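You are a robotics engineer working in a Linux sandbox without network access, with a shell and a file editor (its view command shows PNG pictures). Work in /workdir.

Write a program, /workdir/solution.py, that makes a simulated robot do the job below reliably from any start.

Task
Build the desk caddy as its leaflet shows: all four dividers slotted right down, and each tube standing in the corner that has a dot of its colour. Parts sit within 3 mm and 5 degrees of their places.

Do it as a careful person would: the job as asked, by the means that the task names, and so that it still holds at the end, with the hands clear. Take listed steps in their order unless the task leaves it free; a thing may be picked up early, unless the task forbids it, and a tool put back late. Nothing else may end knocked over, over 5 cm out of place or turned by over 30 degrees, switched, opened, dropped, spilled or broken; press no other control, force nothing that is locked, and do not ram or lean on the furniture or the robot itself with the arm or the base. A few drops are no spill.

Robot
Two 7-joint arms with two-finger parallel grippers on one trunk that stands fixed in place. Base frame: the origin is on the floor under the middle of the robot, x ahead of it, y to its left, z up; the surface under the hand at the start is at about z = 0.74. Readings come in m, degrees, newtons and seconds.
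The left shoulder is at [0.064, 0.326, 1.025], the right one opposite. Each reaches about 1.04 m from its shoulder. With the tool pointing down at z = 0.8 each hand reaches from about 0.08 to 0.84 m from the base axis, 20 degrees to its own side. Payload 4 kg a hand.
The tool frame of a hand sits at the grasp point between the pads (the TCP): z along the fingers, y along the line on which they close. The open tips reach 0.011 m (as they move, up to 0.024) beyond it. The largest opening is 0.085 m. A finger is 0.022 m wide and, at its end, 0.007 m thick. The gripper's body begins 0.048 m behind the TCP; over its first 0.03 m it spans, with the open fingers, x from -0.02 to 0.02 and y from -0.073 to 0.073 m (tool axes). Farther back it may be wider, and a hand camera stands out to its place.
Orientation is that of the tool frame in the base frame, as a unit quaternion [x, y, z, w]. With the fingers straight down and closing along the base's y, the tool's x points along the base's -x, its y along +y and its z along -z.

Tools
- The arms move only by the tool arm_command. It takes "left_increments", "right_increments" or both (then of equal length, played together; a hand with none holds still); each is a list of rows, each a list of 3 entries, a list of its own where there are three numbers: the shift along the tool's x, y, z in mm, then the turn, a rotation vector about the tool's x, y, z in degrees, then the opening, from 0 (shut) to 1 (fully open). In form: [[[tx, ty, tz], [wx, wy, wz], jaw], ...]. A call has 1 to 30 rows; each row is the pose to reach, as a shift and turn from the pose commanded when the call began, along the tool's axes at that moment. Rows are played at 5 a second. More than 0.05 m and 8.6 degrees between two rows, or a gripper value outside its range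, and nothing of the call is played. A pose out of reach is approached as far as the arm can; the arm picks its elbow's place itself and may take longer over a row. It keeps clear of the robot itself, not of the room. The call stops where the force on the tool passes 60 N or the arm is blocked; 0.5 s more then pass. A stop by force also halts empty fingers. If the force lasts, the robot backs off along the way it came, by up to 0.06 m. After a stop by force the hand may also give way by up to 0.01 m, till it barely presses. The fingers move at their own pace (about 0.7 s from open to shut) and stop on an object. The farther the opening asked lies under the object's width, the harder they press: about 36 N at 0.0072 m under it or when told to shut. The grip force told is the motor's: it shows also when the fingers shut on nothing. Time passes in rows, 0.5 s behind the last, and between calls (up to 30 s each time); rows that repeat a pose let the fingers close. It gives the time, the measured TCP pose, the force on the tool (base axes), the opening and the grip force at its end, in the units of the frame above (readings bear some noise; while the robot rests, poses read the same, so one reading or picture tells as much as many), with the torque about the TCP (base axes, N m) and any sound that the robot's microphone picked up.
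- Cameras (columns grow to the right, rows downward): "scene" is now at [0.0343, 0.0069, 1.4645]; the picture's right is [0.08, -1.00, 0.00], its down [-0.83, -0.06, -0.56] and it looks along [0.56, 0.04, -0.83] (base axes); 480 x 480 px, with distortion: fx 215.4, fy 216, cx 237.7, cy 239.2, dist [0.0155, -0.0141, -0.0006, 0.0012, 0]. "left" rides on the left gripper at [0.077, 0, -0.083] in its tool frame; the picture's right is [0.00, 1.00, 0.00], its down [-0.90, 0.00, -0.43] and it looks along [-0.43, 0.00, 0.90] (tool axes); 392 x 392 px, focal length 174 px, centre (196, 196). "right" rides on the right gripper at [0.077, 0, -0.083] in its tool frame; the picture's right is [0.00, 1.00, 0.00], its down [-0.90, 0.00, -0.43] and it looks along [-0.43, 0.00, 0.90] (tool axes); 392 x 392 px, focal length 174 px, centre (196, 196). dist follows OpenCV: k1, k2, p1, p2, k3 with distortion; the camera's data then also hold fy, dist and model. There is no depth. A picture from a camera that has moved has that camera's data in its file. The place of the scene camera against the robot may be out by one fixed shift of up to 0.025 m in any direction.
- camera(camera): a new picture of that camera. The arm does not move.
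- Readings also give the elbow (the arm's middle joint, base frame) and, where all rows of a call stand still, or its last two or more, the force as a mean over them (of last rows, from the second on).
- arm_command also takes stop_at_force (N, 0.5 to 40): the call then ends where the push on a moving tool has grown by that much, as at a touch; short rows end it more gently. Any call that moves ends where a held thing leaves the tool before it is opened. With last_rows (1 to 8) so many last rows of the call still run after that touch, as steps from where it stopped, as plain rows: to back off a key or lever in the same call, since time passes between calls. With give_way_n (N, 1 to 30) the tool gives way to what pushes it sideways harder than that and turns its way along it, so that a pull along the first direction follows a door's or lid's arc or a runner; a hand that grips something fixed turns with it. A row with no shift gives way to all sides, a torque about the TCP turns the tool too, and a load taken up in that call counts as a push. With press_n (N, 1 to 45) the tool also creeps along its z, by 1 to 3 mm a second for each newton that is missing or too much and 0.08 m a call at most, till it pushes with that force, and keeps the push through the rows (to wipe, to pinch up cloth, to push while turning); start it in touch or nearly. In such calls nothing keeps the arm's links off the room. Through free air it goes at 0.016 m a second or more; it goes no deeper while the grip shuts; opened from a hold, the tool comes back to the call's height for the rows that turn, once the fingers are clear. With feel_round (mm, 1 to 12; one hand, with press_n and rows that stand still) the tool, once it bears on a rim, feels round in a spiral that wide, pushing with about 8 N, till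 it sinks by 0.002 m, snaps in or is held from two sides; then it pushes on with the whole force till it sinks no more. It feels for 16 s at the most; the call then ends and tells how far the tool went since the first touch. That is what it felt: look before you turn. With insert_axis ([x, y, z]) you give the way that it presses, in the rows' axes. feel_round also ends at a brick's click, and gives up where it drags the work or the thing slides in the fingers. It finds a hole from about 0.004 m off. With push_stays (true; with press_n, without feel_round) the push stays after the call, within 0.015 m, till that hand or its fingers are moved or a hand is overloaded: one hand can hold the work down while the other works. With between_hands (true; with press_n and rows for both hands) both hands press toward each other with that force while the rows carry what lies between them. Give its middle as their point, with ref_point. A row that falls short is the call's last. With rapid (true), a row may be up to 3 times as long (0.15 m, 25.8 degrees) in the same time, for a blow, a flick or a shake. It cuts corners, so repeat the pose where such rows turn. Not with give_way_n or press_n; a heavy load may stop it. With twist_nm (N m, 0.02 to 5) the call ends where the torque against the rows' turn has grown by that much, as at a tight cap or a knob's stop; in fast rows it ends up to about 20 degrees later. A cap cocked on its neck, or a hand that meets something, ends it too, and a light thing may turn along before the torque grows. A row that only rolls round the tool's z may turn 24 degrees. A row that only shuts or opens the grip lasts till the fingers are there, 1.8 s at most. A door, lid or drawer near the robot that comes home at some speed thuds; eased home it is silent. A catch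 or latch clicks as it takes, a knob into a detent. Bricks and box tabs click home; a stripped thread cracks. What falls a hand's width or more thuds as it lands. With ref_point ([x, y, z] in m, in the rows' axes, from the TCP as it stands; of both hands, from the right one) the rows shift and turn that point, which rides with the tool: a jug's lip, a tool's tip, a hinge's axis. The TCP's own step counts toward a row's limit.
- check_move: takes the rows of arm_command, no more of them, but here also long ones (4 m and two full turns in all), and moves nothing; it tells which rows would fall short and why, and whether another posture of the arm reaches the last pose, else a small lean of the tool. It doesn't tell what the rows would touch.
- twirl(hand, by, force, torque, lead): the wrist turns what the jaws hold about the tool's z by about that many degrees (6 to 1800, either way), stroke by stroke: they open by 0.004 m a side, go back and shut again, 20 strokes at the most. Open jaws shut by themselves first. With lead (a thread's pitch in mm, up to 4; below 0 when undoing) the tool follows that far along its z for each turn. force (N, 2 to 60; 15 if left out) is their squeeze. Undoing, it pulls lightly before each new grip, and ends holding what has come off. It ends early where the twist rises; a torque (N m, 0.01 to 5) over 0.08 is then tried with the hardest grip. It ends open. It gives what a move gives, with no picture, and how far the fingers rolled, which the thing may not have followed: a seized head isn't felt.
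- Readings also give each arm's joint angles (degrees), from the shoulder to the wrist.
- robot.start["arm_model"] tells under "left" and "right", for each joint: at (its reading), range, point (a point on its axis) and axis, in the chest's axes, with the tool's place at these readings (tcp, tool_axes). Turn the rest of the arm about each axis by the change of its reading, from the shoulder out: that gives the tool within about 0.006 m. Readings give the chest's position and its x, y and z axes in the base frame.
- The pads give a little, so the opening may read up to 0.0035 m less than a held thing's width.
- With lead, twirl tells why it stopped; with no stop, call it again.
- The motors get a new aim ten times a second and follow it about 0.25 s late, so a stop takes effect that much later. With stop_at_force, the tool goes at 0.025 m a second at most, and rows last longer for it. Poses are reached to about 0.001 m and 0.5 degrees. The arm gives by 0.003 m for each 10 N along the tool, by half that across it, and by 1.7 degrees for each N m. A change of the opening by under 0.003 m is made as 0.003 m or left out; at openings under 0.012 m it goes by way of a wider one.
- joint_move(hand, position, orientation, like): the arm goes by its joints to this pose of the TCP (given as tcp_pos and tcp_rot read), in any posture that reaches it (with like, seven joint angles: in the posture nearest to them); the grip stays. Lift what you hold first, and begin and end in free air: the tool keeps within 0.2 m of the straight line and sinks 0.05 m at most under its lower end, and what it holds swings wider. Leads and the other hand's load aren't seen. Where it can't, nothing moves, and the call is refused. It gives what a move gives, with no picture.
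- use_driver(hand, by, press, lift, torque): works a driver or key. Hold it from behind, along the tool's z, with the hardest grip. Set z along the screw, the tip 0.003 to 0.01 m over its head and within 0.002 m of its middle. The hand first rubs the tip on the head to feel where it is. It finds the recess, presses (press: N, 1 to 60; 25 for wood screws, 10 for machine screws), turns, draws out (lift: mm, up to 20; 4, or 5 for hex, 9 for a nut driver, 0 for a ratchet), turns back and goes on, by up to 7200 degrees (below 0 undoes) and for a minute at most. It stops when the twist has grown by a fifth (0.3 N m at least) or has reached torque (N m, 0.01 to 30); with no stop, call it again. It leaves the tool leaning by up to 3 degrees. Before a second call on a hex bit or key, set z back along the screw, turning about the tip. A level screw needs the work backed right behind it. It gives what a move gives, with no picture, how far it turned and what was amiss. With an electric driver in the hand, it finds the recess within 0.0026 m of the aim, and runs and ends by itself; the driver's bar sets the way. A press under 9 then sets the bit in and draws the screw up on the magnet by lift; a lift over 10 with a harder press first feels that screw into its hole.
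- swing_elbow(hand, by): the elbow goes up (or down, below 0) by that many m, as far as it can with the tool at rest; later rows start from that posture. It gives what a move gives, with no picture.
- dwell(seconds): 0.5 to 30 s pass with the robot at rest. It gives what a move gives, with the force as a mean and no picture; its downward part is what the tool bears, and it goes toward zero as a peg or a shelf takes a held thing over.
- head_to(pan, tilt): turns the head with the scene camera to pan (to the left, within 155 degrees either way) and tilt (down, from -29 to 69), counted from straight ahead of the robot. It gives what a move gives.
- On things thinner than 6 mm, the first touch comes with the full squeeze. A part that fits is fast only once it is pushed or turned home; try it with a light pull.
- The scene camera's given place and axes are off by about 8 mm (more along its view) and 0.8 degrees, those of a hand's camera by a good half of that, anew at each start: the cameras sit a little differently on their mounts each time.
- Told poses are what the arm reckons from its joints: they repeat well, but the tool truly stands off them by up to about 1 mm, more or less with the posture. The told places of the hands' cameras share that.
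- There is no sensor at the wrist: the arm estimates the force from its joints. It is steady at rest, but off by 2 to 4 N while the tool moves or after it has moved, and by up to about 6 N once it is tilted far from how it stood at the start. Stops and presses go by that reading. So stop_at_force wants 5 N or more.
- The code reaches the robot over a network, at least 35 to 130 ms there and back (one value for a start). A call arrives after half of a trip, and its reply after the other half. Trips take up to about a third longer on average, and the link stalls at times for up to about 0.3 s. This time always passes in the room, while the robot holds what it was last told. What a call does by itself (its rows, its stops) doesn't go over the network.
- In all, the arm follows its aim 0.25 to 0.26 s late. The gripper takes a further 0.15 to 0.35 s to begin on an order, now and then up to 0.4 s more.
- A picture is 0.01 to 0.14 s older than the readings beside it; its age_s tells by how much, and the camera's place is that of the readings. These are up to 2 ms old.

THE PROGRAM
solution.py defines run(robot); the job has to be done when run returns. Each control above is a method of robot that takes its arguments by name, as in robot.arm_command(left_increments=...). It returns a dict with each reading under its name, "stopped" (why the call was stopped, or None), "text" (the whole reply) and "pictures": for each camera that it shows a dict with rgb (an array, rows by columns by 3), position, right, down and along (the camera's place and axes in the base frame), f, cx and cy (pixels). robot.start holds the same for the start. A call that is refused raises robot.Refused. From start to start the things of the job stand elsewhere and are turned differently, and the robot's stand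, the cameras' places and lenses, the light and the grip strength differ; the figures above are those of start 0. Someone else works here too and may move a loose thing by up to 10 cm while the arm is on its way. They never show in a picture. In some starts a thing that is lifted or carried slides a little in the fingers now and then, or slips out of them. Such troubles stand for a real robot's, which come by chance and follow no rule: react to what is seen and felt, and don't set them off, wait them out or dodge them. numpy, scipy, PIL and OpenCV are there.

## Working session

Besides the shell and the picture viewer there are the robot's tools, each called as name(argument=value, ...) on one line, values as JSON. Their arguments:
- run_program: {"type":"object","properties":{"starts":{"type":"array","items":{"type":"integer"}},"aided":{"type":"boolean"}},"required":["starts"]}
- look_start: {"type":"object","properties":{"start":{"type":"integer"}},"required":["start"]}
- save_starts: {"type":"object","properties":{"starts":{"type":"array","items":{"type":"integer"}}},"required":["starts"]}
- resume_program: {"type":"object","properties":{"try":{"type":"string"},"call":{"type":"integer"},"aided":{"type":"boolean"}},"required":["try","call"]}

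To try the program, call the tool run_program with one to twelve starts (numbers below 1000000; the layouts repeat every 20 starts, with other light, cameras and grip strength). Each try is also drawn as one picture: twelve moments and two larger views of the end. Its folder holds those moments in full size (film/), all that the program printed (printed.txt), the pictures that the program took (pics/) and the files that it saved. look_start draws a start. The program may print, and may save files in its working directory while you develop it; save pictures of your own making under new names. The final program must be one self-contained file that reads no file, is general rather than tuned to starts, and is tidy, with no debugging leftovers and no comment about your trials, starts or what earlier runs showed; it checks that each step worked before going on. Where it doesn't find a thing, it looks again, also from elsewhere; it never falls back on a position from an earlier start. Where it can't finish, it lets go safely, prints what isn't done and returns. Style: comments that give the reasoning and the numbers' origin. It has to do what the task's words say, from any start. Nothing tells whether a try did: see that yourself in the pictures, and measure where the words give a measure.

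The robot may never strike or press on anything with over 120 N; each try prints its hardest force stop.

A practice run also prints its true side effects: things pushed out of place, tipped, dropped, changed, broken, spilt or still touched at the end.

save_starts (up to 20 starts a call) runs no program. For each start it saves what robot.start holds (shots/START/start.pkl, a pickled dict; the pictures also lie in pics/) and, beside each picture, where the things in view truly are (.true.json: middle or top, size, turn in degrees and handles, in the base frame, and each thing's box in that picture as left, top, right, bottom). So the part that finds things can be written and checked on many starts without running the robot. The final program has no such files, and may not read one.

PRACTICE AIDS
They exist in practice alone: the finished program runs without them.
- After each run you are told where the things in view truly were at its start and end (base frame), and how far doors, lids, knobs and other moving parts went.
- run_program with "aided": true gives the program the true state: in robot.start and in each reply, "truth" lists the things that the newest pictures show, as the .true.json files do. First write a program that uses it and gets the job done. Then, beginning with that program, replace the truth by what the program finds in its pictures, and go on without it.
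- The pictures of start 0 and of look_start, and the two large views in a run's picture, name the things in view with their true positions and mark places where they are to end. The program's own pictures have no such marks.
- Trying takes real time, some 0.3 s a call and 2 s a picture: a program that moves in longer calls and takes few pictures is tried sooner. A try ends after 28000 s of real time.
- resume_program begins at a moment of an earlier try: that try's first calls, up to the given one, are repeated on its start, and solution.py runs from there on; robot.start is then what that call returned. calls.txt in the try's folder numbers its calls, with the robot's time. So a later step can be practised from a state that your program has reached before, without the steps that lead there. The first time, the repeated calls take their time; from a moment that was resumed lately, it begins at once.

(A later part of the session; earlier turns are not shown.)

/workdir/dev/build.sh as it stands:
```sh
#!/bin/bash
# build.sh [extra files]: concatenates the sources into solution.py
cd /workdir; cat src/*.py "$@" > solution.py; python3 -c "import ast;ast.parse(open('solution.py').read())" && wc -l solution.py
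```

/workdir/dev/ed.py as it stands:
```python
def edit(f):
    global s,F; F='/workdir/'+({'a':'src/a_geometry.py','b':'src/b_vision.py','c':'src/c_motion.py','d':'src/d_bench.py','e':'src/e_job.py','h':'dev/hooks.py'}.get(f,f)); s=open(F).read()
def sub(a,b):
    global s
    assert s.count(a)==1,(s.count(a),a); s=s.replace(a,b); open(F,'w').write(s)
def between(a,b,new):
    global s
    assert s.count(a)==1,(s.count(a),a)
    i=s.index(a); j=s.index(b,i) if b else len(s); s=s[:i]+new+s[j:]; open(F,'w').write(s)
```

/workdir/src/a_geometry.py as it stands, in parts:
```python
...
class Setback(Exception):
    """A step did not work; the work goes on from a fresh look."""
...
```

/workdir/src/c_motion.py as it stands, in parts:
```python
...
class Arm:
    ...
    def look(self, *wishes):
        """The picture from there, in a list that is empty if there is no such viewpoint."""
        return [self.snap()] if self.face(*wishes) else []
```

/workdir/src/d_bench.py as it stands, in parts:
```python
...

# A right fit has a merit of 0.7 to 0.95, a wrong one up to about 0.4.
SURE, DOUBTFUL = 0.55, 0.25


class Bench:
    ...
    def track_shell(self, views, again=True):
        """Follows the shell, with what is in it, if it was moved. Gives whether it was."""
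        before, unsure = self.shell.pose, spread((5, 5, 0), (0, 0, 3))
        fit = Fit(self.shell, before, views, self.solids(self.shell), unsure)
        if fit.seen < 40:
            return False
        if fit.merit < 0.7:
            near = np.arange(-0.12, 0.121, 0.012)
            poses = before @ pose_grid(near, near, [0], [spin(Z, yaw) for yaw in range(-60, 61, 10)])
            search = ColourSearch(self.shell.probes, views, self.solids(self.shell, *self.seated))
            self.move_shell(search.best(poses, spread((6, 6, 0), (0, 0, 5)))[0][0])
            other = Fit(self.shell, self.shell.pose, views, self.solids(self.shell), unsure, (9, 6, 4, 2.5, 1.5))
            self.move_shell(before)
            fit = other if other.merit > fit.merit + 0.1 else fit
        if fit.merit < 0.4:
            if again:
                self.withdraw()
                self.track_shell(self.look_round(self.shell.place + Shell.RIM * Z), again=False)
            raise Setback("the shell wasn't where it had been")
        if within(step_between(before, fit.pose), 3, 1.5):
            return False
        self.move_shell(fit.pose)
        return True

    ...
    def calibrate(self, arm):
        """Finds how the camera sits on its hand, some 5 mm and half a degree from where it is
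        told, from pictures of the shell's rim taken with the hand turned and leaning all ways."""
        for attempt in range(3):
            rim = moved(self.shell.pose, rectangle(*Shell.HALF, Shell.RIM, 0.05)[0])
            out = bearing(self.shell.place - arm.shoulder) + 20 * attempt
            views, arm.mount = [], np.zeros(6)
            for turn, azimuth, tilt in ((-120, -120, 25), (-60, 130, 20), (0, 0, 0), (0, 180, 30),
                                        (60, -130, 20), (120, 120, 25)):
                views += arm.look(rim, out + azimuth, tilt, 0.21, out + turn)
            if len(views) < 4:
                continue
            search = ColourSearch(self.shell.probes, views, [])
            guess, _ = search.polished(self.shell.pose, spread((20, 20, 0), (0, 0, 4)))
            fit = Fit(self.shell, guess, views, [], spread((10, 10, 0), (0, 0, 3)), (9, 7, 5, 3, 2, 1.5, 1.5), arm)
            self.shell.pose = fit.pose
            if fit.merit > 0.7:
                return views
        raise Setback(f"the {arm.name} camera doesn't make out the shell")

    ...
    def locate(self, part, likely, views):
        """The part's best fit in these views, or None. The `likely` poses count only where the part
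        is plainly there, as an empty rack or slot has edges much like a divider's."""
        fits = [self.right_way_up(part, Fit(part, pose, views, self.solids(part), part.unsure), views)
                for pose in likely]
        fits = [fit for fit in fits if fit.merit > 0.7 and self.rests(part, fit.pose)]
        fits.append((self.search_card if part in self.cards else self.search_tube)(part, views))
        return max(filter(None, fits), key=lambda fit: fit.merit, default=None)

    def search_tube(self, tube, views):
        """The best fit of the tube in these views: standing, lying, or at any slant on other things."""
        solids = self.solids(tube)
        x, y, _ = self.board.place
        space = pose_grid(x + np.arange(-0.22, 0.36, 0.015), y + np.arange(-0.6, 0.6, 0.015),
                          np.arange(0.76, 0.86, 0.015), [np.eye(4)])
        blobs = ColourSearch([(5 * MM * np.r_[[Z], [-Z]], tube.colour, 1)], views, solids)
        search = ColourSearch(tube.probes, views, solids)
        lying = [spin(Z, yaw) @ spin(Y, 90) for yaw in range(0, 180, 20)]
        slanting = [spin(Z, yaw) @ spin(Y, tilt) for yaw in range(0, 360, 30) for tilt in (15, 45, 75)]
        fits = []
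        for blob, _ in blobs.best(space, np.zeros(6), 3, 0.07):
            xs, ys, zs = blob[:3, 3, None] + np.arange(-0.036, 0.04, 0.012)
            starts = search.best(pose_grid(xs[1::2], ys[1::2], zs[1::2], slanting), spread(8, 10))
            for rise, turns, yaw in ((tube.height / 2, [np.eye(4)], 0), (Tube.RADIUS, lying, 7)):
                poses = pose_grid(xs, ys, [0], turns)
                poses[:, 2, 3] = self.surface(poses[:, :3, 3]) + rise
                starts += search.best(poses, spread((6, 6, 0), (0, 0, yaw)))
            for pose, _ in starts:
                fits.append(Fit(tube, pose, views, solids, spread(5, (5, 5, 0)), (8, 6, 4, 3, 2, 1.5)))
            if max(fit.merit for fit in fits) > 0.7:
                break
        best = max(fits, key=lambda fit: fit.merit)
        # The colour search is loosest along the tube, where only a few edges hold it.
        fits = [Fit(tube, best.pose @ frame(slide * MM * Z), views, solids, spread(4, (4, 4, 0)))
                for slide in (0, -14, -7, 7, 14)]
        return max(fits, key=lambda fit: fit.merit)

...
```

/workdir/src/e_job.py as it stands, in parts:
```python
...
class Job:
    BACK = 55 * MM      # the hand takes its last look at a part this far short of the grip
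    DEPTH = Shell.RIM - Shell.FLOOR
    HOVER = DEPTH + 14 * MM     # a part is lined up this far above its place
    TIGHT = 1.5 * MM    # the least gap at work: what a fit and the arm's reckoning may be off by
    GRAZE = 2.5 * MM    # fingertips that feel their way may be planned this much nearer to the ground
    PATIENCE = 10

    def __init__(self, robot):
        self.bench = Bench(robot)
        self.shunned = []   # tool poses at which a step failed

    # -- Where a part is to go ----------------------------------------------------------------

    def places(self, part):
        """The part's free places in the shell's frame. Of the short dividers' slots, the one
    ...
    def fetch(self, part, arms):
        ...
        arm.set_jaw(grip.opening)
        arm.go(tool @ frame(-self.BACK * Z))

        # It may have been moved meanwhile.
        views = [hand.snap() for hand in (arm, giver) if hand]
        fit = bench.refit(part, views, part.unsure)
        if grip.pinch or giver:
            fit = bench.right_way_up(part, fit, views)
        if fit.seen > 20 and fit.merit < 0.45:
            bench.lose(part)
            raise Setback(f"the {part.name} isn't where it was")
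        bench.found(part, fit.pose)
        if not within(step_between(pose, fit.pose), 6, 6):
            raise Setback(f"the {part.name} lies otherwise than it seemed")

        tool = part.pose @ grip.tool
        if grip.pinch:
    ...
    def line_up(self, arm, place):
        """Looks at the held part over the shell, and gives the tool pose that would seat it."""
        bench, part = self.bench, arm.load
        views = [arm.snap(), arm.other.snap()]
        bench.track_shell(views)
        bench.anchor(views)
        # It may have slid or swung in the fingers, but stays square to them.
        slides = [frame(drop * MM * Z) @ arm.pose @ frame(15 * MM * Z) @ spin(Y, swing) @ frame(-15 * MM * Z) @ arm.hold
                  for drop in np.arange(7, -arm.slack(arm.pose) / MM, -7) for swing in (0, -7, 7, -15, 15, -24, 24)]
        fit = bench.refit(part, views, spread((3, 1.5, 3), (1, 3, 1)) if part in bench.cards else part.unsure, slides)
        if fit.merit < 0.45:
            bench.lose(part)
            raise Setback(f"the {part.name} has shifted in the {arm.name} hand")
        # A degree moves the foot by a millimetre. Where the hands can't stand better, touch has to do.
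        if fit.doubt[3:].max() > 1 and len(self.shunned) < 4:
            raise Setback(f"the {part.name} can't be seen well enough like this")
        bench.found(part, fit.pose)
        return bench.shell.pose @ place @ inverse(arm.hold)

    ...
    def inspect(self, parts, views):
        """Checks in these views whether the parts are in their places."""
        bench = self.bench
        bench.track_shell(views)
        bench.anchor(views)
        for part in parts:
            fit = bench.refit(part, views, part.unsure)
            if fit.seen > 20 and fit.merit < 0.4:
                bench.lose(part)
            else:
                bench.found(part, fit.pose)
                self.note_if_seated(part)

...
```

```bash
cd /workdir; cat > /tmp/e.py <<'E'
exec(open('/workdir/dev/ed.py').read())
edit('d')
sub("""# A right fit has a merit of 0.7 to 0.95, a wrong one up to about 0.4.
SURE, DOUBTFUL = 0.55, 0.25
""","""# Merits of fits. In plain sight a right one has 0.7 to 0.95. At a wrong pose, other things' edges
# can make up some 0.4 by chance; in a search, a fit that good or nearly is worth a closer look.
PLAIN, SURE, CHANCE, DOUBTFUL = 0.7, 0.55, 0.4, 0.25
""")
sub("        if fit.merit < 0.7:\n","        if fit.merit < PLAIN:\n")
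sub("""        if fit.merit < 0.4:
            if again""","""        if fit.merit < CHANCE:
            if again""")
sub("""        if fit.merit < 0.4:
            raise Setback("the board""","""        if fit.merit < CHANCE:
            raise Setback("the board""")
sub("            if fit.merit > 0.7:\n","            if fit.merit > PLAIN:\n")
sub("if fit.merit > 0.7 and self.rests","if fit.merit > PLAIN and self.rests")
sub("for fit in fits) > 0.7:","for fit in fits) > PLAIN:")
edit('e')
sub("if fit.seen > 20 and fit.merit < 0.45:","if fit.seen > 20 and fit.merit < CHANCE:")
sub("if fit.seen > 20 and fit.merit < 0.4:","if fit.seen > 20 and fit.merit < CHANCE:")
sub("        if fit.merit < 0.45:","        if fit.merit < CHANCE:")
sub("    PATIENCE = 10\n","    PATIENCE = 16       # setbacks with one part before giving up; each slip can cost two or three\n")
E
python /tmp/e.py; dev/build.sh dev/hooks.py; python -c "import solution"
```

```text
2235 solution.py
```

run_program(starts=[26,35,47,22,25,33], aided=true)

```text
start 26: the program ran to its end; ended at 642 s after 429 calls; force stops 0; side effects: none; picture: runs/026_start26/film.png
truly, at the start (base frame, m): short divider middle [0.512, 0.304, 0.769], turned -90.0 degrees; short divider middle [0.452, 0.304, 0.769], turned -90.0 degrees; short divider middle [0.392, 0.304, 0.769], turned -90.0 degrees; long handle divider middle [0.585, 0.304, 0.805], turned -90.0 degrees; blue paper tube middle [0.571, -0.116, 0.804], turned -78.0 degrees; yellow paper tube middle [0.588, -0.309, 0.804], turned 158.0 degrees; green paper tube middle [0.492, -0.41, 0.761], turned -5.0 degrees; purple paper tube middle [0.476, -0.128, 0.789], turned -9.0 degrees; caddy shell middle [0.502, 0.044,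 0.772], turned -90.0 degrees; desk caddy project board middle [0.462, 0.044, 0.752], turned -90.0 degrees; cardboard base middle [0.581, 0.529, 0.745], turned 102.0 degrees; desk caddy leaflet middle [0.79, 0.019, 0.873], turned -94.0 degrees
truly, at the end (base frame, m): short divider middle [0.503, 0.093, 0.773], turned 0.0 degrees; short divider middle [0.503, 0.045, 0.773], turned 0.0 degrees; short divider middle [0.503, -0.004, 0.773], turned 0.0 degrees; long handle divider middle [0.503, 0.045, 0.809], turned -90.0 degrees; blue paper tube middle [0.527, 0.117, 0.808], turned -57.0 degrees; yellow paper tube middle [0.527, -0.028, 0.808], turned 145.0 degrees; green paper tube middle [0.479, 0.117, 0.793], turned -179.0 degrees; purple paper tube middle [0.479, -0.027, 0.793], turned -21.0 degrees; cardboard base middle [0.581, 0.529, 0.745], turned 102.0 degrees
The caddy is built.

start 35: the program ran to its end; ended at 726 s after 363 calls; force stops 0; side effects: none; picture: runs/026_start35/film.png
truly, at the start (base frame, m): short divider middle [0.562, 0.354, 0.769], turned -90.0 degrees; short divider middle [0.502, 0.354, 0.769], turned -90.0 degrees; short divider middle [0.442, 0.354, 0.769], turned -90.0 degrees; long handle divider middle [0.635, 0.354, 0.805], turned -90.0 degrees; blue paper tube middle [0.652, 0.016, 0.804], turned 60.0 degrees; yellow paper tube middle [0.764, -0.19, 0.761], turned 87.0 degrees; green paper tube middle [0.513, -0.174, 0.789], turned 113.0 degrees; purple paper tube middle [0.472, -0.077, 0.789], turned 15.0 degrees; caddy shell middle [0.552, 0.094, 0.772], turned -90.0 degrees; desk caddy project board middle [0.512, 0.094, 0.752], turned -90.0 degrees; desk caddy leaflet middle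 [0.844, 0.066, 0.873], turned -86.0 degrees
truly, at the end (base frame, m): short divider middle [0.562, 0.354, 0.769], turned -90.0 degrees; short divider middle [0.555, 0.135, 0.755], turned -128.0 degrees; short divider middle [0.552, 0.046, 0.773], turned 180.0 degrees; long handle divider middle [0.635, 0.354, 0.805], turned -90.0 degrees; blue paper tube middle [0.652, 0.016, 0.804], turned 60.0 degrees; yellow paper tube middle [0.764, -0.19, 0.761], turned 87.0 degrees; green paper tube middle [0.513, -0.174, 0.789], turned 113.0 degrees; purple paper tube middle [0.472, -0.077, 0.789], turned 16.0 degrees; cardboard base middle [0.609, 0.58, 0.745], turned 99.0 degrees
Setback: the short divider 2 slipped from the left hand
Setback: no hand could take the short divider 2 as it lay
Setback: no hand could take the short divider 2 as it lay
Setback: no hand could take the short divider 2 as it lay
Setback: no hand could take the short divider 2 as it lay
Setback: no hand could take the short divider 2 as it lay
Setback: no hand could take the short divider 2 as it lay
Setback: no hand could take the short divider 2 as it lay
Setback: no hand could take the short divider 2 as it lay
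Setback: no hand could take the short divider 2 as it lay
Setback: no hand could take the short divider 2 as it lay
Setback: no hand could take the short divider 2 as it lay
Setback: no hand could take the short divider 2 as it lay
Setback: no hand could take the short divider 2 as it lay
Not in place: short divider 2, short divider 3, long divider, yellow tube, blue tube, purple tube, green tube

start 47: the program ran to its end; ended at 646 s after 434 calls; force stops 0; side effects: none; picture: runs/026_start47/film.png
truly, at the start (base frame, m): short divider middle [0.512, 0.204, 0.769], turned -90.0 degrees; short divider middle [0.452, 0.204, 0.769], turned -90.0 degrees; short divider middle [0.392, 0.204, 0.769], turned -90.0 degrees; long handle divider middle [0.585, 0.204, 0.805], turned -90.0 degrees; blue paper tube middle [0.572, -0.246, 0.804], turned -90.0 degrees; yellow paper tube middle [0.618, -0.376, 0.804], turned -5.0 degrees; green paper tube middle [0.49, -0.5, 0.761], turned 5.0 degrees; purple paper tube middle [0.421, -0.234, 0.789], turned -46.0 degrees; caddy shell middle [0.502, -0.056, 0.772], turned -90.0 degrees; desk caddy project board middle [0.462, -0.056, 0.752], turned -90.0 degrees; desk caddy leaflet middle [0.791, -0.037, 0.873], turned -91.0 degrees
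truly, at the end (base frame, m): short divider middle [0.502, -0.008, 0.773], turned 0.0 degrees; short divider middle [0.502, -0.056, 0.773], turned 0.0 degrees; short divider middle [0.502, -0.105, 0.773], turned 0.0 degrees; long handle divider middle [0.502, -0.056, 0.809], turned -90.0 degrees; blue paper tube middle [0.526, 0.017, 0.808], turned -61.0 degrees; yellow paper tube middle [0.525, -0.129, 0.808], turned -7.0 degrees; green paper tube middle [0.477, 0.016, 0.793], turned -98.0 degrees; purple paper tube middle [0.478, -0.129, 0.793], turned -50.0 degrees; cardboard base middle [0.568, 0.431, 0.745], turned 83.0 degrees
The caddy is built.

start 22: the program ran to its end; ended at 724 s after 461 calls; force stops 0; side effects: none; picture: runs/026_start22/film.png
truly, at the start (base frame, m): short divider middle [0.562, 0.404, 0.769], turned -90.0 degrees; short divider middle [0.502, 0.404, 0.769], turned -90.0 degrees; short divider middle [0.442, 0.404, 0.769], turned -90.0 degrees; long handle divider middle [0.635, 0.404, 0.805], turned -90.0 degrees; blue paper tube middle [0.647, -0.017, 0.804], turned -123.0 degrees; yellow paper tube middle [0.696, -0.312, 0.76], turned 19.0 degrees; green paper tube middle [0.499, -0.301, 0.76], turned 0.0 degrees; purple paper tube middle [0.474, -0.049, 0.789], turned 110.0 degrees; caddy shell middle [0.552, 0.144, 0.772], turned -90.0 degrees; desk caddy project board middle [0.512, 0.144, 0.752], turned -90.0 degrees; desk caddy leaflet middle [0.812, 0.083, 0.873], turned -93.0 degrees
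truly, at the end (base frame, m): short divider middle [0.554, 0.186, 0.773], turned -179.0 degrees; short divider middle [0.555, 0.137, 0.773], turned -180.0 degrees; short divider middle [0.555, 0.089, 0.773], turned -180.0 degrees; long handle divider middle [0.554, 0.137, 0.809], turned -90.0 degrees; blue paper tube middle [0.578, 0.209, 0.808], turned -166.0 degrees; yellow paper tube middle [0.579, 0.064, 0.808], turned 76.0 degrees; green paper tube middle [0.53, 0.209, 0.793], turned -164.0 degrees; purple paper tube middle [0.532, 0.065, 0.793], turned 86.0 degrees; cardboard base middle [0.781, 0.599, 0.745], turned 89.0 degrees
Setback: the short divider 2 slipped from the left hand
Setback: the left hand was held up: stopped in row 1 (left hand): the held thing left the tool; the commanded pose is now the measured one
The caddy is built.

start 25: the program ran to its end; ended at 632 s after 427 calls; force stops 0; side effects: none; picture: runs/026_start25/film.png
truly, at the start (base frame, m): short divider middle [0.512, 0.354, 0.769], turned -90.0 degrees; short divider middle [0.452, 0.354, 0.769], turned -90.0 degrees; short divider middle [0.392, 0.354, 0.769], turned -90.0 degrees; long handle divider middle [0.585, 0.354, 0.805], turned -90.0 degrees; blue paper tube middle [0.603, -0.046, 0.804], turned 174.0 degrees; yellow paper tube middle [0.707, -0.184, 0.76], turned -88.0 degrees; green paper tube middle [0.424, -0.216, 0.789], turned -174.0 degrees; purple paper tube middle [0.483, -0.131, 0.789], turned -94.0 degrees; cardboard base middle [0.697, 0.563, 0.745], turned 84.0 degrees; caddy shell middle [0.502, 0.094, 0.772], turned -90.0 degrees; desk caddy project board middle [0.462, 0.094, 0.752], turned -90.0 degrees; desk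 caddy leaflet middle [0.795, 0.11, 0.873], turned -82.0 degrees
truly, at the end (base frame, m): short divider middle [0.502, 0.142, 0.773], turned -180.0 degrees; short divider middle [0.502, 0.093, 0.773], turned -180.0 degrees; short divider middle [0.502, 0.045, 0.773], turned -180.0 degrees; long handle divider middle [0.502, 0.094, 0.809], turned -90.0 degrees; blue paper tube middle [0.526, 0.166, 0.808], turned -132.0 degrees; yellow paper tube middle [0.527, 0.022, 0.808], turned 119.0 degrees; green paper tube middle [0.478, 0.166, 0.793], turned 149.0 degrees; purple paper tube middle [0.478, 0.021, 0.793], turned -112.0 degrees; cardboard base middle [0.697, 0.563, 0.745], turned 84.0 degrees
The caddy is built.

start 33: the program ran to its end; ended at 737 s after 478 calls; force stops 0; side effects: none; picture: runs/026_start33/film.png
truly, at the start (base frame, m): short divider middle [0.562, 0.204, 0.769], turned -90.0 degrees; short divider middle [0.502, 0.204, 0.769], turned -90.0 degrees; short divider middle [0.442, 0.204, 0.769], turned -90.0 degrees; long handle divider middle [0.635, 0.204, 0.805], turned -90.0 degrees; blue paper tube middle [0.628, -0.279, 0.804], turned 119.0 degrees; yellow paper tube middle [0.611, -0.359, 0.804], turned 29.0 degrees; green paper tube middle [0.517, -0.411, 0.789], turned 86.0 degrees; purple paper tube middle [0.475, -0.197, 0.789], turned 154.0 degrees; caddy shell middle [0.552, -0.056, 0.772], turned -90.0 degrees; desk caddy project board middle [0.512, -0.056, 0.752], turned -90.0 degrees
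truly, at the end (base frame, m): short divider middle [0.553, -0.055, 0.773], turned 0.0 degrees; short divider middle [0.553, -0.103, 0.773], turned 0.0 degrees; long handle divider middle [0.553, -0.055, 0.809], turned -90.0 degrees; blue paper tube middle [0.576, 0.017, 0.808], turned 150.0 degrees; yellow paper tube middle [0.576, -0.128, 0.808], turned 91.0 degrees; green paper tube middle [0.529, 0.017, 0.793], turned 87.0 degrees; purple paper tube middle [0.529, -0.127, 0.793], turned 151.0 degrees; cardboard base middle [0.647, 0.395, 0.745], turned 90.0 degrees
Setback: the right hand didn't get hold of the green tube
The caddy is built.
```

```bash
cd /workdir; sed -n 17,36p runs/026_start35/log.txt | cut -c1-200; echo; grep -B6 -A8 "held up" runs/026_start22/log.txt | cut -c1-200; echo;  grep -B5 -A3 "didn't get" runs/026_start33/log.txt | cut -c1-200
```

```text
  116   18 PLAN short divider 1 left  cost 0.0 [442.2 355.2 793.5] h90 tilt(-0,0)
  137   18     refit fetch d03 short divider 1 m 0.90 n 72 [ 0.1  0.  -0.1 -0.2 -0.1 -0.3] err [ 0.   1.3 -0.1] rel [ 0.5  1.3 -0.1] yaw -90.0 tilt 0 (fit 89.5 0.1)
  141   18     shut True 0.0036 22.8 [-2.1, 0.2, 1.3]
  143   18   TO insert [551.5  45.6 797.5] h-0 tilt(0,0)
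  157   19     watch right [553.  -44.8 952.8] h-90 tilt(40,0) eye [   0. -203.  146.]
  159   19     refit line_up d04 short divider 1 m 0.90 n 147 [-1.7 -0.1  1.   0.1  0.3  0.1] err [-0.1 -0.6  0.6] rel [ 0.3 -0.7  0.6] yaw 180.0 tilt 0 (fit -0.4 0.1)
  163   19     refit line_up d05 short divider 1 m 0.93 n 139 [ 0.1  0.1  0.4 -0.  -0.2  0.2] err [-0.   0.2  0.2] rel [0.4 0.2 0.2] yaw 180.0 tilt 0 (fit -0.2 0.2)
  175   19     touch left [-0.1 -0.1  6.8] (7,) {} [-0.3, 0.4, 1.7]
  175   19     lower True from [-0.1 -0. ] to [ 0.1 -0.   0.8] [-0.3, 0.4, 1.7] [0.02, 0.0, 0.09] q [ 24.  50. -11.  78.  10.  53. -37.]
  181   19     refit inspect d06 short divider 1 m 0.92 n 144 [-0.  -0.4  0.4 -0.5 -0.7 -1.1] err [-0.5 -1.   1.3] rel [-0.  -1.   1.3] yaw 180.0 tilt 0 (fit -1.0 1.0)
  192   20 PLAN short divider 2 left  cost 0.0 [501.3 354.1 793.7] h90 tilt(0,-0)
  202   20     refit fetch d08 short divider 2 m 0.87 n 72 [-0.1  0.3  0.   0.1 -0.1  0.6] err [-0.9  0.1  0.2] rel [-0.4  0.1  0.2] yaw -90.0 tilt 0 (fit 90.7 0.3)
  207   20     shut True 0.0036 23.0 [0.7, -0.1, 1.0]
  209   20   TO insert [551.6  94.  797.5] h-0 tilt(0,0)
  214   21 >>> Setback: the short divider 2 slipped from the left hand
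  214   21        [551. 129. 855.] F[-1.  0. -0.] q[ 12.  42. -18.  84.  15.  56. -34.] [ 471. -366. 1020.] F[0. 1. 0.] q[ 4. 16. 12. 93. -4. 71.  9.]
  227   21     swing left [  9.  37. -42.  96.  52.  60.  77.] [30. 30. -8. 97. 31. 49. 93.] 2.1 s None
  243   21     swing left [ 32.  37.  30.  86. -32.  65. -55.] [ 26.  36.  20.  86. -26.  63. -60.] 1.3 s None
  246   25     search d09 short divider 2 4 ('m 0.75 n 371', array([554.1, 135. , 755.6,  46.7, -96.6, -96. ]), 'err [-0.9 -0.   0.6] rel [-0.4 -0.   0.6] yaw -128.0 tilt 90 (fit -128.2 90.3)')
  255   32    no plan d11 [554.1 135.  755.6  46.7 -96.6 -96. ]

  186   20 PLAN short divider 2 left  cost 0.0 [501.9 403.3 793.7] h90 tilt(0,1)
  196   20     refit fetch d08 short divider 2 m 0.90 n 72 [-0.   0.3 -0.   1.1 -0.  -0.3] err [-0.6 -0.7  0.2] rel [-0.5 -0.4  0.2] yaw -90.0 tilt 0 (fit 89.8 1.7)
  200   20     shut True 0.0032 36.3 [0.9, -0.8, 2.6]
  203   20   TO insert [551.9 142.7 797.5] h-0 tilt(0,0)
  207   20 >>> Setback: the short divider 2 slipped from the left hand
  207   20        [553. 179. 853.] F[2. 0. 0.] q[  2.  42. -25.  87.  20.  56. -33.] [ 470. -335. 1020.] F[-2.  2.  1.] q[ 7. 15. 11. 94. -3. 71.  4.]
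  208   20 >>> Setback: the left hand was held up: stopped in row 1 (left hand): the held thing left the tool; the commanded pose is now the measured one
  208   20        [553. 179. 857.] F[ 1. -0. -0.] q[  2.  42. -25.  87.  20.  56. -33.] [ 470. -335. 1020.] F[-2.  2.  1.] q[ 7. 15. 11. 94. -3. 71.  4.]
  208   20    unwind left [  2.  42. -25.  87.  20.  56. -33.]
  222   21     swing left [ 10.  31. -30. 102.  45.  51.  86.] [ 16.  29. -20. 102.  39.  48.  91.] 1.3 s None
  240   21    shell moved d09 [551.9 142.7 749.    0.    0.   -0. ] [553.5 137.  749.    0.    0.    0.4] err [-0.5 -1.   0. ] rel [0. 0. 0.] yaw -90.0 tilt 0 (fit 0.4 0.0)
  240   27     search d10 short divider 2 4 ('m 0.93 n 377', array([ 549.7,  193.6,  793.6,  -47.4,   -1.1, -172.8]), 'err [-0.3 -1.4  0.6] rel [ 0.2 -0.4  0.6] yaw -179.0 tilt 31 (fit -179.3 30.7)')
  251   28 PLAN short divider 2 left  cost 0.2 [557.4 193.9 816.5] h1 tilt(-1,11)
  261   28     refit fetch d13 short divider 2 m 0.90 n 75 [ 0.2 -0.3 -0.1 -0.3 -0.1 -0.2] err [-0.1 -1.7  0.4] rel [ 0.4 -0.7  0.4] yaw -179.0 tilt 31 (fit 0.6 30.6)
  266   28     shut True 0.0032 36.7 [0.6, -0.6, 3.1]

  562   36     lower True from [0.2 0. ] to [0.4 0.  0.4] [0.5, -1.3, -0.6] [0.09, 0.11, 0.13] q [25. 41.  4. 90. -4. 49. -5.]
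  568   36     refit inspect d36 purple tube m 0.61 n 83 [-0.3  0.1  0.3 -0.6 -0.1 -0. ] err [-1.6 -1.   0.2] rel [-0.2 -0.5  0.2] yaw 151.0 tilt 0 (fit 15.1 0.5)
  579   37 PLAN green tube right  cost 0.0 [ 516.8 -410.4  819.4] h-5 tilt(-0,0)
  588   38     refit fetch d38 green tube m 0.71 n 66 [ 0.8 -0.5  1.1  0.3  0.2  0. ] err [ 0.4 -0.1  1.6] rel [1.9 0.4 1.6] yaw 86.0 tilt 0 (fit -5.5 0.4)
  593   38     shut False 0.0367 0.1 [1.1, -0.3, 0.2]
  596   38 >>> Setback: the right hand didn't get hold of the green tube
  596   38        [ 470.  404. 1019.] F[-0.  0.  1.] q[ 1. 16. 15. 93. -4. 72. 15.] [ 518. -411.  876.] F[-0.  1. -2.] q[-2. 32. 12. 97. -8. 52. 12.]
  606   38     swing right [  8.  28.  36. 102. -32.  55. -93.] [  3.  27.  28. 102. -27.  53. -97.] 1.3 s None
  623   40     search d39 green tube 4 ('m 0.86 n 262', array([ 601. , -387. ,  789.4,    0.2,    0. ,   -0. ]), 'err [-0.  -0.   0.4] rel [1.4 0.5 0.4] yaw 96.0 tilt 0 (fit -0.0 0.2)')
```

View /workdir/runs/026_start35/film.png

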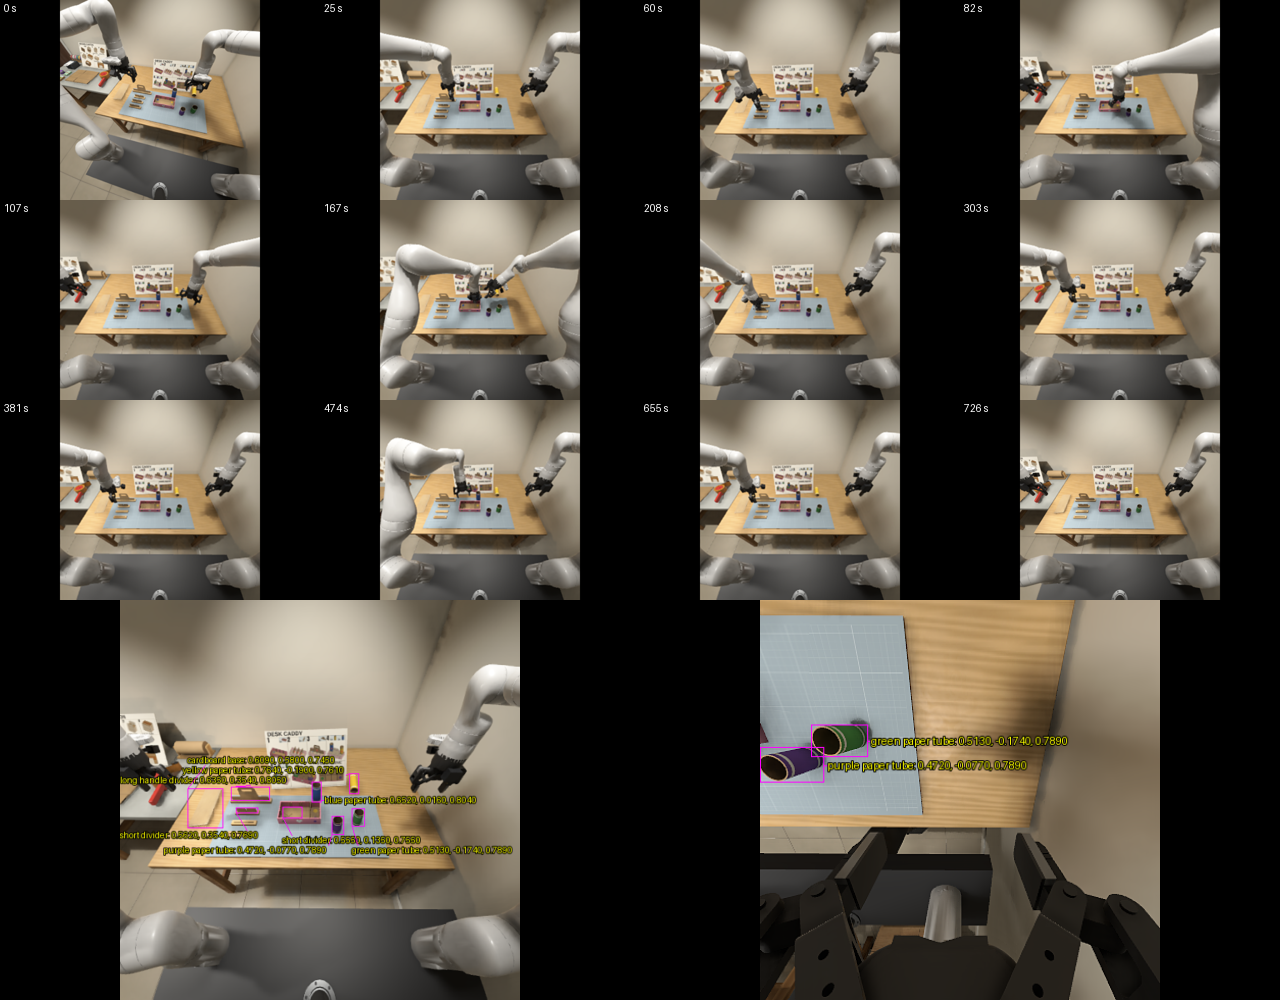

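```bash
cd /workdir; sed -n 1,302p src/a_geometry.py | sed -n '1,30p;95,302p'; sed -n 363,390p src/a_geometry.py
```

```text
"""Builds the desk caddy: three short dividers, the long one, then the tall and the short tubes.

Every thing is a known shape whose pose is fitted to the hand cameras' pictures. One hand carries
a part while the other's camera watches it over its place. Each step starts from what is seen, so
a part that was moved, or that slipped from the fingers, is found again and fetched where it lies.

Lengths are in metres and angles in degrees. Sizes of things were measured in close pictures.
"""
import collections
import contextlib
import functools
import itertools

import cv2
import numpy as np
from scipy.spatial import cKDTree
from scipy.spatial.transform import Rotation

MM = 0.001
X, Y, Z = np.eye(3)
COMPASS = np.array([(np.cos(turn), np.sin(turn), 0) for turn in np.radians(range(0, 360, 10))])
TABLE_Z = 0.74              # from the task
MAT_Z = TABLE_Z + 9 * MM    # the blue mat's top
TALLEST = MAT_Z + 116 * MM  # the long divider's handle in the shell; no part stands higher


class Setback(Exception):
    """A step did not work; the work goes on from a fresh look."""




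def pointing_down(heading, lean=0):
    """Tool axes with the camera toward `heading`; a positive lean tips the wrist that way too."""
    return spin(Z, heading) @ spin(Y, lean) @ spin(X, 180)


def spread(shift, turn):
    """How unsure a pose is: mm along and degrees about its own axes (one number for all three)."""
    return np.r_[np.broadcast_to(shift, 3) * MM, np.broadcast_to(turn, 3)]


def pose_grid(xs, ys, zs, turns):
    """All combinations of these coordinates and turns, as an array of poses."""
    places = np.array(list(itertools.product(xs, ys, zs)))
    poses = np.tile(np.float32(turns), (len(places), 1, 1))
    poses[:, :3, 3] = np.repeat(places, len(turns), axis=0)
    return poses


def trace(corners, step):
    """Evenly spaced points round a closed polygon, and its direction at each."""
    points, along = [], []
    for a, b in zip(corners, np.roll(corners, -1, axis=0)):
        count = max(1, round(np.linalg.norm(b - a) / step))
        points += [a + (b - a) * (k + 0.5) / count for k in range(count)]
        along += [unit(b - a)] * count
    return np.array(points), np.array(along)


def rectangle(half_x, half_y, z, step):
    """Points and directions anticlockwise round a level rectangle."""
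    signs = np.array([(1, -1), (1, 1), (-1, 1), (-1, -1)])
    return trace(np.c_[signs * (half_x, half_y), np.full(4, z)], step)


# ---------------------------------------------------------------------------------------------
# Things. Each has boxes (what it fills), skin (points on its surface), edges (what a picture of
# it is fitted to) and probes (points whose colour tells that it is there).

# A stretch of outline as one eye sees it: the colour on the thing's side, points, the directions
# along it and outward, and for each point the way to a crease that runs just inside it.
Edge = collections.namedtuple("Edge", "colour points along outward crease", defaults=[0])


def box(x, y, z):
    """A box from three ranges in mm; a single number h stands for -h to h."""
    return np.array([(-r, r) if np.isscalar(r) else sorted(r) for r in (x, y, z)]).T * MM


class Thing:
    def __init__(self, name, boxes):
        self.name, self.boxes, self.pose = name, np.array(boxes), None

    @property
    def place(self):
        return self.pose[:3, 3]

    def corners(self):
        return np.array([c for low, high in self.boxes for c in itertools.product(*zip(low, high))])

    def ridges(self):
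        """The boxes' edges, as pairs of ends."""
        return np.array([(a, b) for corners in self.corners.reshape(-1, 8, 3)
                         for a, b in itertools.combinations(corners, 2) if (a != b).sum() == 1])

    def skin(self):
        # Points 6 mm apart: the thinnest part of the hand, a 7 mm finger, can't pass between them.
        points = []
        for low, high in self.boxes:
            ticks = [np.linspace(a, b, 2 + int((b - a) / (6 * MM))) for a, b in zip(low, high)]
            grid = np.stack(np.meshgrid(*ticks), -1).reshape(-1, 3)
            points.append(grid[((grid == low) | (grid == high)).any(1)])
        return np.concatenate(points)

    def depth_of(self, points):
        """How far these points (own frame) lie outside the thing; negative inside."""
        outside = np.maximum(self.boxes[:, None, 0] - points, points - self.boxes[:, None, 1])
        distance = np.linalg.norm(np.maximum(outside, 0), axis=2) + np.minimum(outside.max(2), 0)
        return distance.min(0)


class Board(Thing):
    """The blue mat with its four racks; its frame is the middle of the mat's top."""
    HALF = np.array([170, 380]) * MM
    # Each rack is a block with a slot, in which its divider has half a millimetre of play.
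    RACKS = np.array([(-70, 260, 0), (-10, 260, 0), (50, 260, 0), (125, 260, 0)]) * MM

    def __init__(self):
        boxes = []
        for (x, y, _), (half, top) in zip(self.RACKS / MM, 3 * [(46.5, 12)] + [(95, 16)]):
            for s in (-1, 1):
                boxes += [box((x + s * 2.2, x + s * 12), (y - half - 10, y + half + 10), (0, top)),
                          box((x - 2.2, x + 2.2), (y + s * half, y + s * (half + 10)), (0, top))]
        super().__init__("board", boxes)
        self.ridges = np.r_[self.ridges, Thing("mat", [box(*self.HALF / MM, (-9, 0))]).ridges]
        tops = [rack + (0, y, 12 * MM) for rack in self.RACKS for y in (-0.04, 0, 0.04)]
        # The racks look like the table, so they count little: just enough to tell the ends apart.
        self.probes = [(rectangle(*self.HALF - 10 * MM, 0, 0.06)[0], "grey", 1),
                       (rectangle(*self.HALF - 50 * MM, 0, 0.08)[0], "grey", 1),
                       (rectangle(*self.HALF + 12 * MM, -9 * MM, 0.06)[0], "card", 1),
                       (np.array(tops), "card", 0.1)]

    def near(self, points):
        """Which points lie over the table, 15 mm or more inside its edges. The table reaches 25 mm
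        beyond the mat's front and 0.24 m beyond its ends."""
        front = self.pose[:2, 0] * np.sign(self.pose[0, 0])
        offsets = points[:, :2] - self.place[:2]
        return (np.abs(offsets @ front - 0.11) < 0.29) & (np.abs(offsets @ self.pose[:2, 1]) < 0.605)

    def edges(self, eye):
        # Where the mat's side is in sight, the outline runs along its foot.
        points, along = rectangle(*self.HALF, 0, 20 * MM)
        outward = np.cross(along, Z)
        points[dot(eye - points, outward) > 0, 2] = TABLE_Z - MAT_Z
        return [Edge("grey", points, along, outward)]


class Leaflet(Thing):
    """The front of the leaflet's stand; its frame is the middle of its foot, z up the sheet."""
    SLOPE = spin(Y, 20)

    def __init__(self):
        super().__init__("leaflet", [box((0, 4), 210, (0, 282))])
        margin = [(0, y, 6) for y in range(-200, 201, 40)]
        margin += [(0, y, z) for y in (-204, 204) for z in (30, 60, 90, 120, 150)]
        table = [(-10, y, 0) for y in range(-200, 201, 40)]
        table += [(x, y, 0) for y in (-222, 222) for x in (0, 10, 20)]
        self.probes = [(np.array(margin) * MM, "grey", 1),
                       (moved(inverse(self.SLOPE), np.array(table) * MM), "card", 1)]


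class Shell(Thing):
    """The pink tray; its frame is the middle of its underside, y along its length."""
    HALF = np.array([50.9, 99.4]) * MM
    WALL, RIM, FLOOR = 4.3 * MM, 46 * MM, 3.5 * MM
    SLOT_PITCH = 48.4 * MM
    CORNER = np.array([24.2, 72.6]) * MM    # middle of a corner cell, and of its dot

    def __init__(self):
        boxes = [box(47, 95, (0, 3.5))]
        for s in (-1, 1):
            boxes += [box((s * 46.7, s * 50.7), 99.2, (0, 46)), box(50.7, (s * 95.2, s * 99.2), (0, 46)),
                      box(5, (s * 92.2, s * 95.2), (0, 46))]
            boxes += [box((s * 43.7, s * 46.7), (y - 5, y + 5), (0, 46)) for y in (-48.4, 0, 48.4)]
        super().__init__("shell", boxes)
        wall = self.HALF - self.WALL / 2
        self.probes = [(rectangle(*wall, 42 * MM, 0.04)[0], "pink", 1),
                       (rectangle(*wall, 12 * MM, 0.06)[0], "pink", 0.5),
                       (rectangle(*(wall + 10 * MM), self.RIM, 0.06)[0], "pink", -0.3),
                       (rectangle(*(wall + 45 * MM), 0, 0.08)[0], "grey", 0.5),
                       (rectangle(10 * MM, 40 * MM, 20 * MM, 0.04)[0], "card", 0.5)]

    def edges(self, eye):
        edges = []
        for half, side in ((self.HALF, 1), (self.HALF - self.WALL, -1)):
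            points, along = rectangle(*half, self.RIM, 5 * MM)
            edges.append(Edge("rim", points, along, side * np.cross(along, Z)))
        return edges


class Card(Thing):
    """A divider; its frame is its middle, x along it, z up and y through it."""
    THICKNESS, WING = 3.2 * MM, 41 * MM     # the wings stand as high as the short dividers
    symmetries = np.array([np.eye(4), spin(Z, 180)])
    unsure = spread(2, 2)

    def __init__(self, name, long):
        self.long = long
        if long:
            self.length, self.height = 189 * MM, 112 * MM
            boxes = [box(94.5, 1.6, (-56, -15)), box(43, 1.6, (-15, 56))]
            half = [(1.8, -35), (3.2, -56), (45.2, -56), (46.6, -35), (50.2, -35), (51.6, -56),
                    (94.5, -56), (94.5, -15), (46, -15), (40, 42), (34.5, 52), (25, 56)]
            holes = [[(18, 41), (24, 38.5), (26.6, 32), (24, 25.5), (18, 23)]]
            sides = [((-94.5, -56), (94.5, -56)), half[6:8], half[7:9], half[8:10]]
        else:
            self.length, self.height = 92 * MM, 41 * MM
            boxes = [box(46, 1.6, 20.5)]
            half = [(46, -20.5), (46, 20.5), (4, 20.5), (2, 18), (1.8, -0.5)]
            holes = []
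            sides = [((-46, -20.5), (46, -20.5)), half[:2]]
        super().__init__(name, boxes)
        self.sides = np.insert(np.array(sides), 1, 0, axis=2) * MM  # straight ones, none alike
        # Only the right half is listed above; the left one mirrors it.
        loops = [np.array([(x, 0, z) for x, z in side] + [(-x, 0, z) for x, z in side[::-1]]) * MM
                 for side in [half] + holes]
        self.outline, self.along = map(np.concatenate, zip(*(trace(p, 3 * MM) for p in loops)))
        self.outward = np.cross(Y, self.along)
        self.ridges = np.concatenate([np.stack([loop, np.roll(loop, 1, axis=0)], 1) + s * self.THICKNESS / 2 * Y
                                      for loop in loops for s in (-1, 1)])

    def edges(self, eye):
        # The silhouette runs where the eye sees either the face or the cut edge, but not both.
        cut_seen = dot(eye - self.outline, self.outward) > 0
        edges = []
        for side in (-1, 1):
            on = cut_seen != (side * eye[1] > self.THICKNESS / 2)
            across = side * self.THICKNESS * Y
            crease = -across * cut_seen[on, None] * (side * eye[1] < -self.THICKNESS)
            edges.append(Edge("card", self.outline[on] + across / 2, self.along[on],
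                              unit(self.outward[on] + side * Y), crease))
        return edges


def tip_reach(width):
    """How far the fingertips stand beyond the TCP: 24 mm shut, 11 mm open, on a 57 mm link."""
    link = 57.15 * MM
    return 24.3 * MM - link + np.sqrt(link ** 2 - (width / 2 - 5.1 * MM) ** 2)


@functools.lru_cache(None)
def hand_shape(width_mm):
    """The gripper, its camera and the wrist in the tool frame, at this opening."""
    pad, tip = width_mm / 2, tip_reach(width_mm * MM) / MM
    boxes = [box(20, 62 + width_mm / 8, (-100, -48)),   # linkage: 73 mm to each side when open
             box(39, 44, (-160, -66)),                  # motor
             box((55, 95), 18, (-112, -76)),            # camera
             box((30, 90), 48, (-200, -135)),           # the wrist's own camera bar
             box(48, 48, (-250, -140)),                 # flange
             box(56, 56, (-360, -250))]                 # wrist
    for s in (-1, 1):
        boxes += [box(11, (s * pad, s * (pad + 7.5)), (tip - 19, tip)),
                  box(12, (s * pad, s * (pad + 14)), (tip - 37, tip - 19)),
                  box(19.5, (s * (pad + 1), s * (pad + 32)), (-48, tip - 37))]
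    return Thing("hand", boxes)
```

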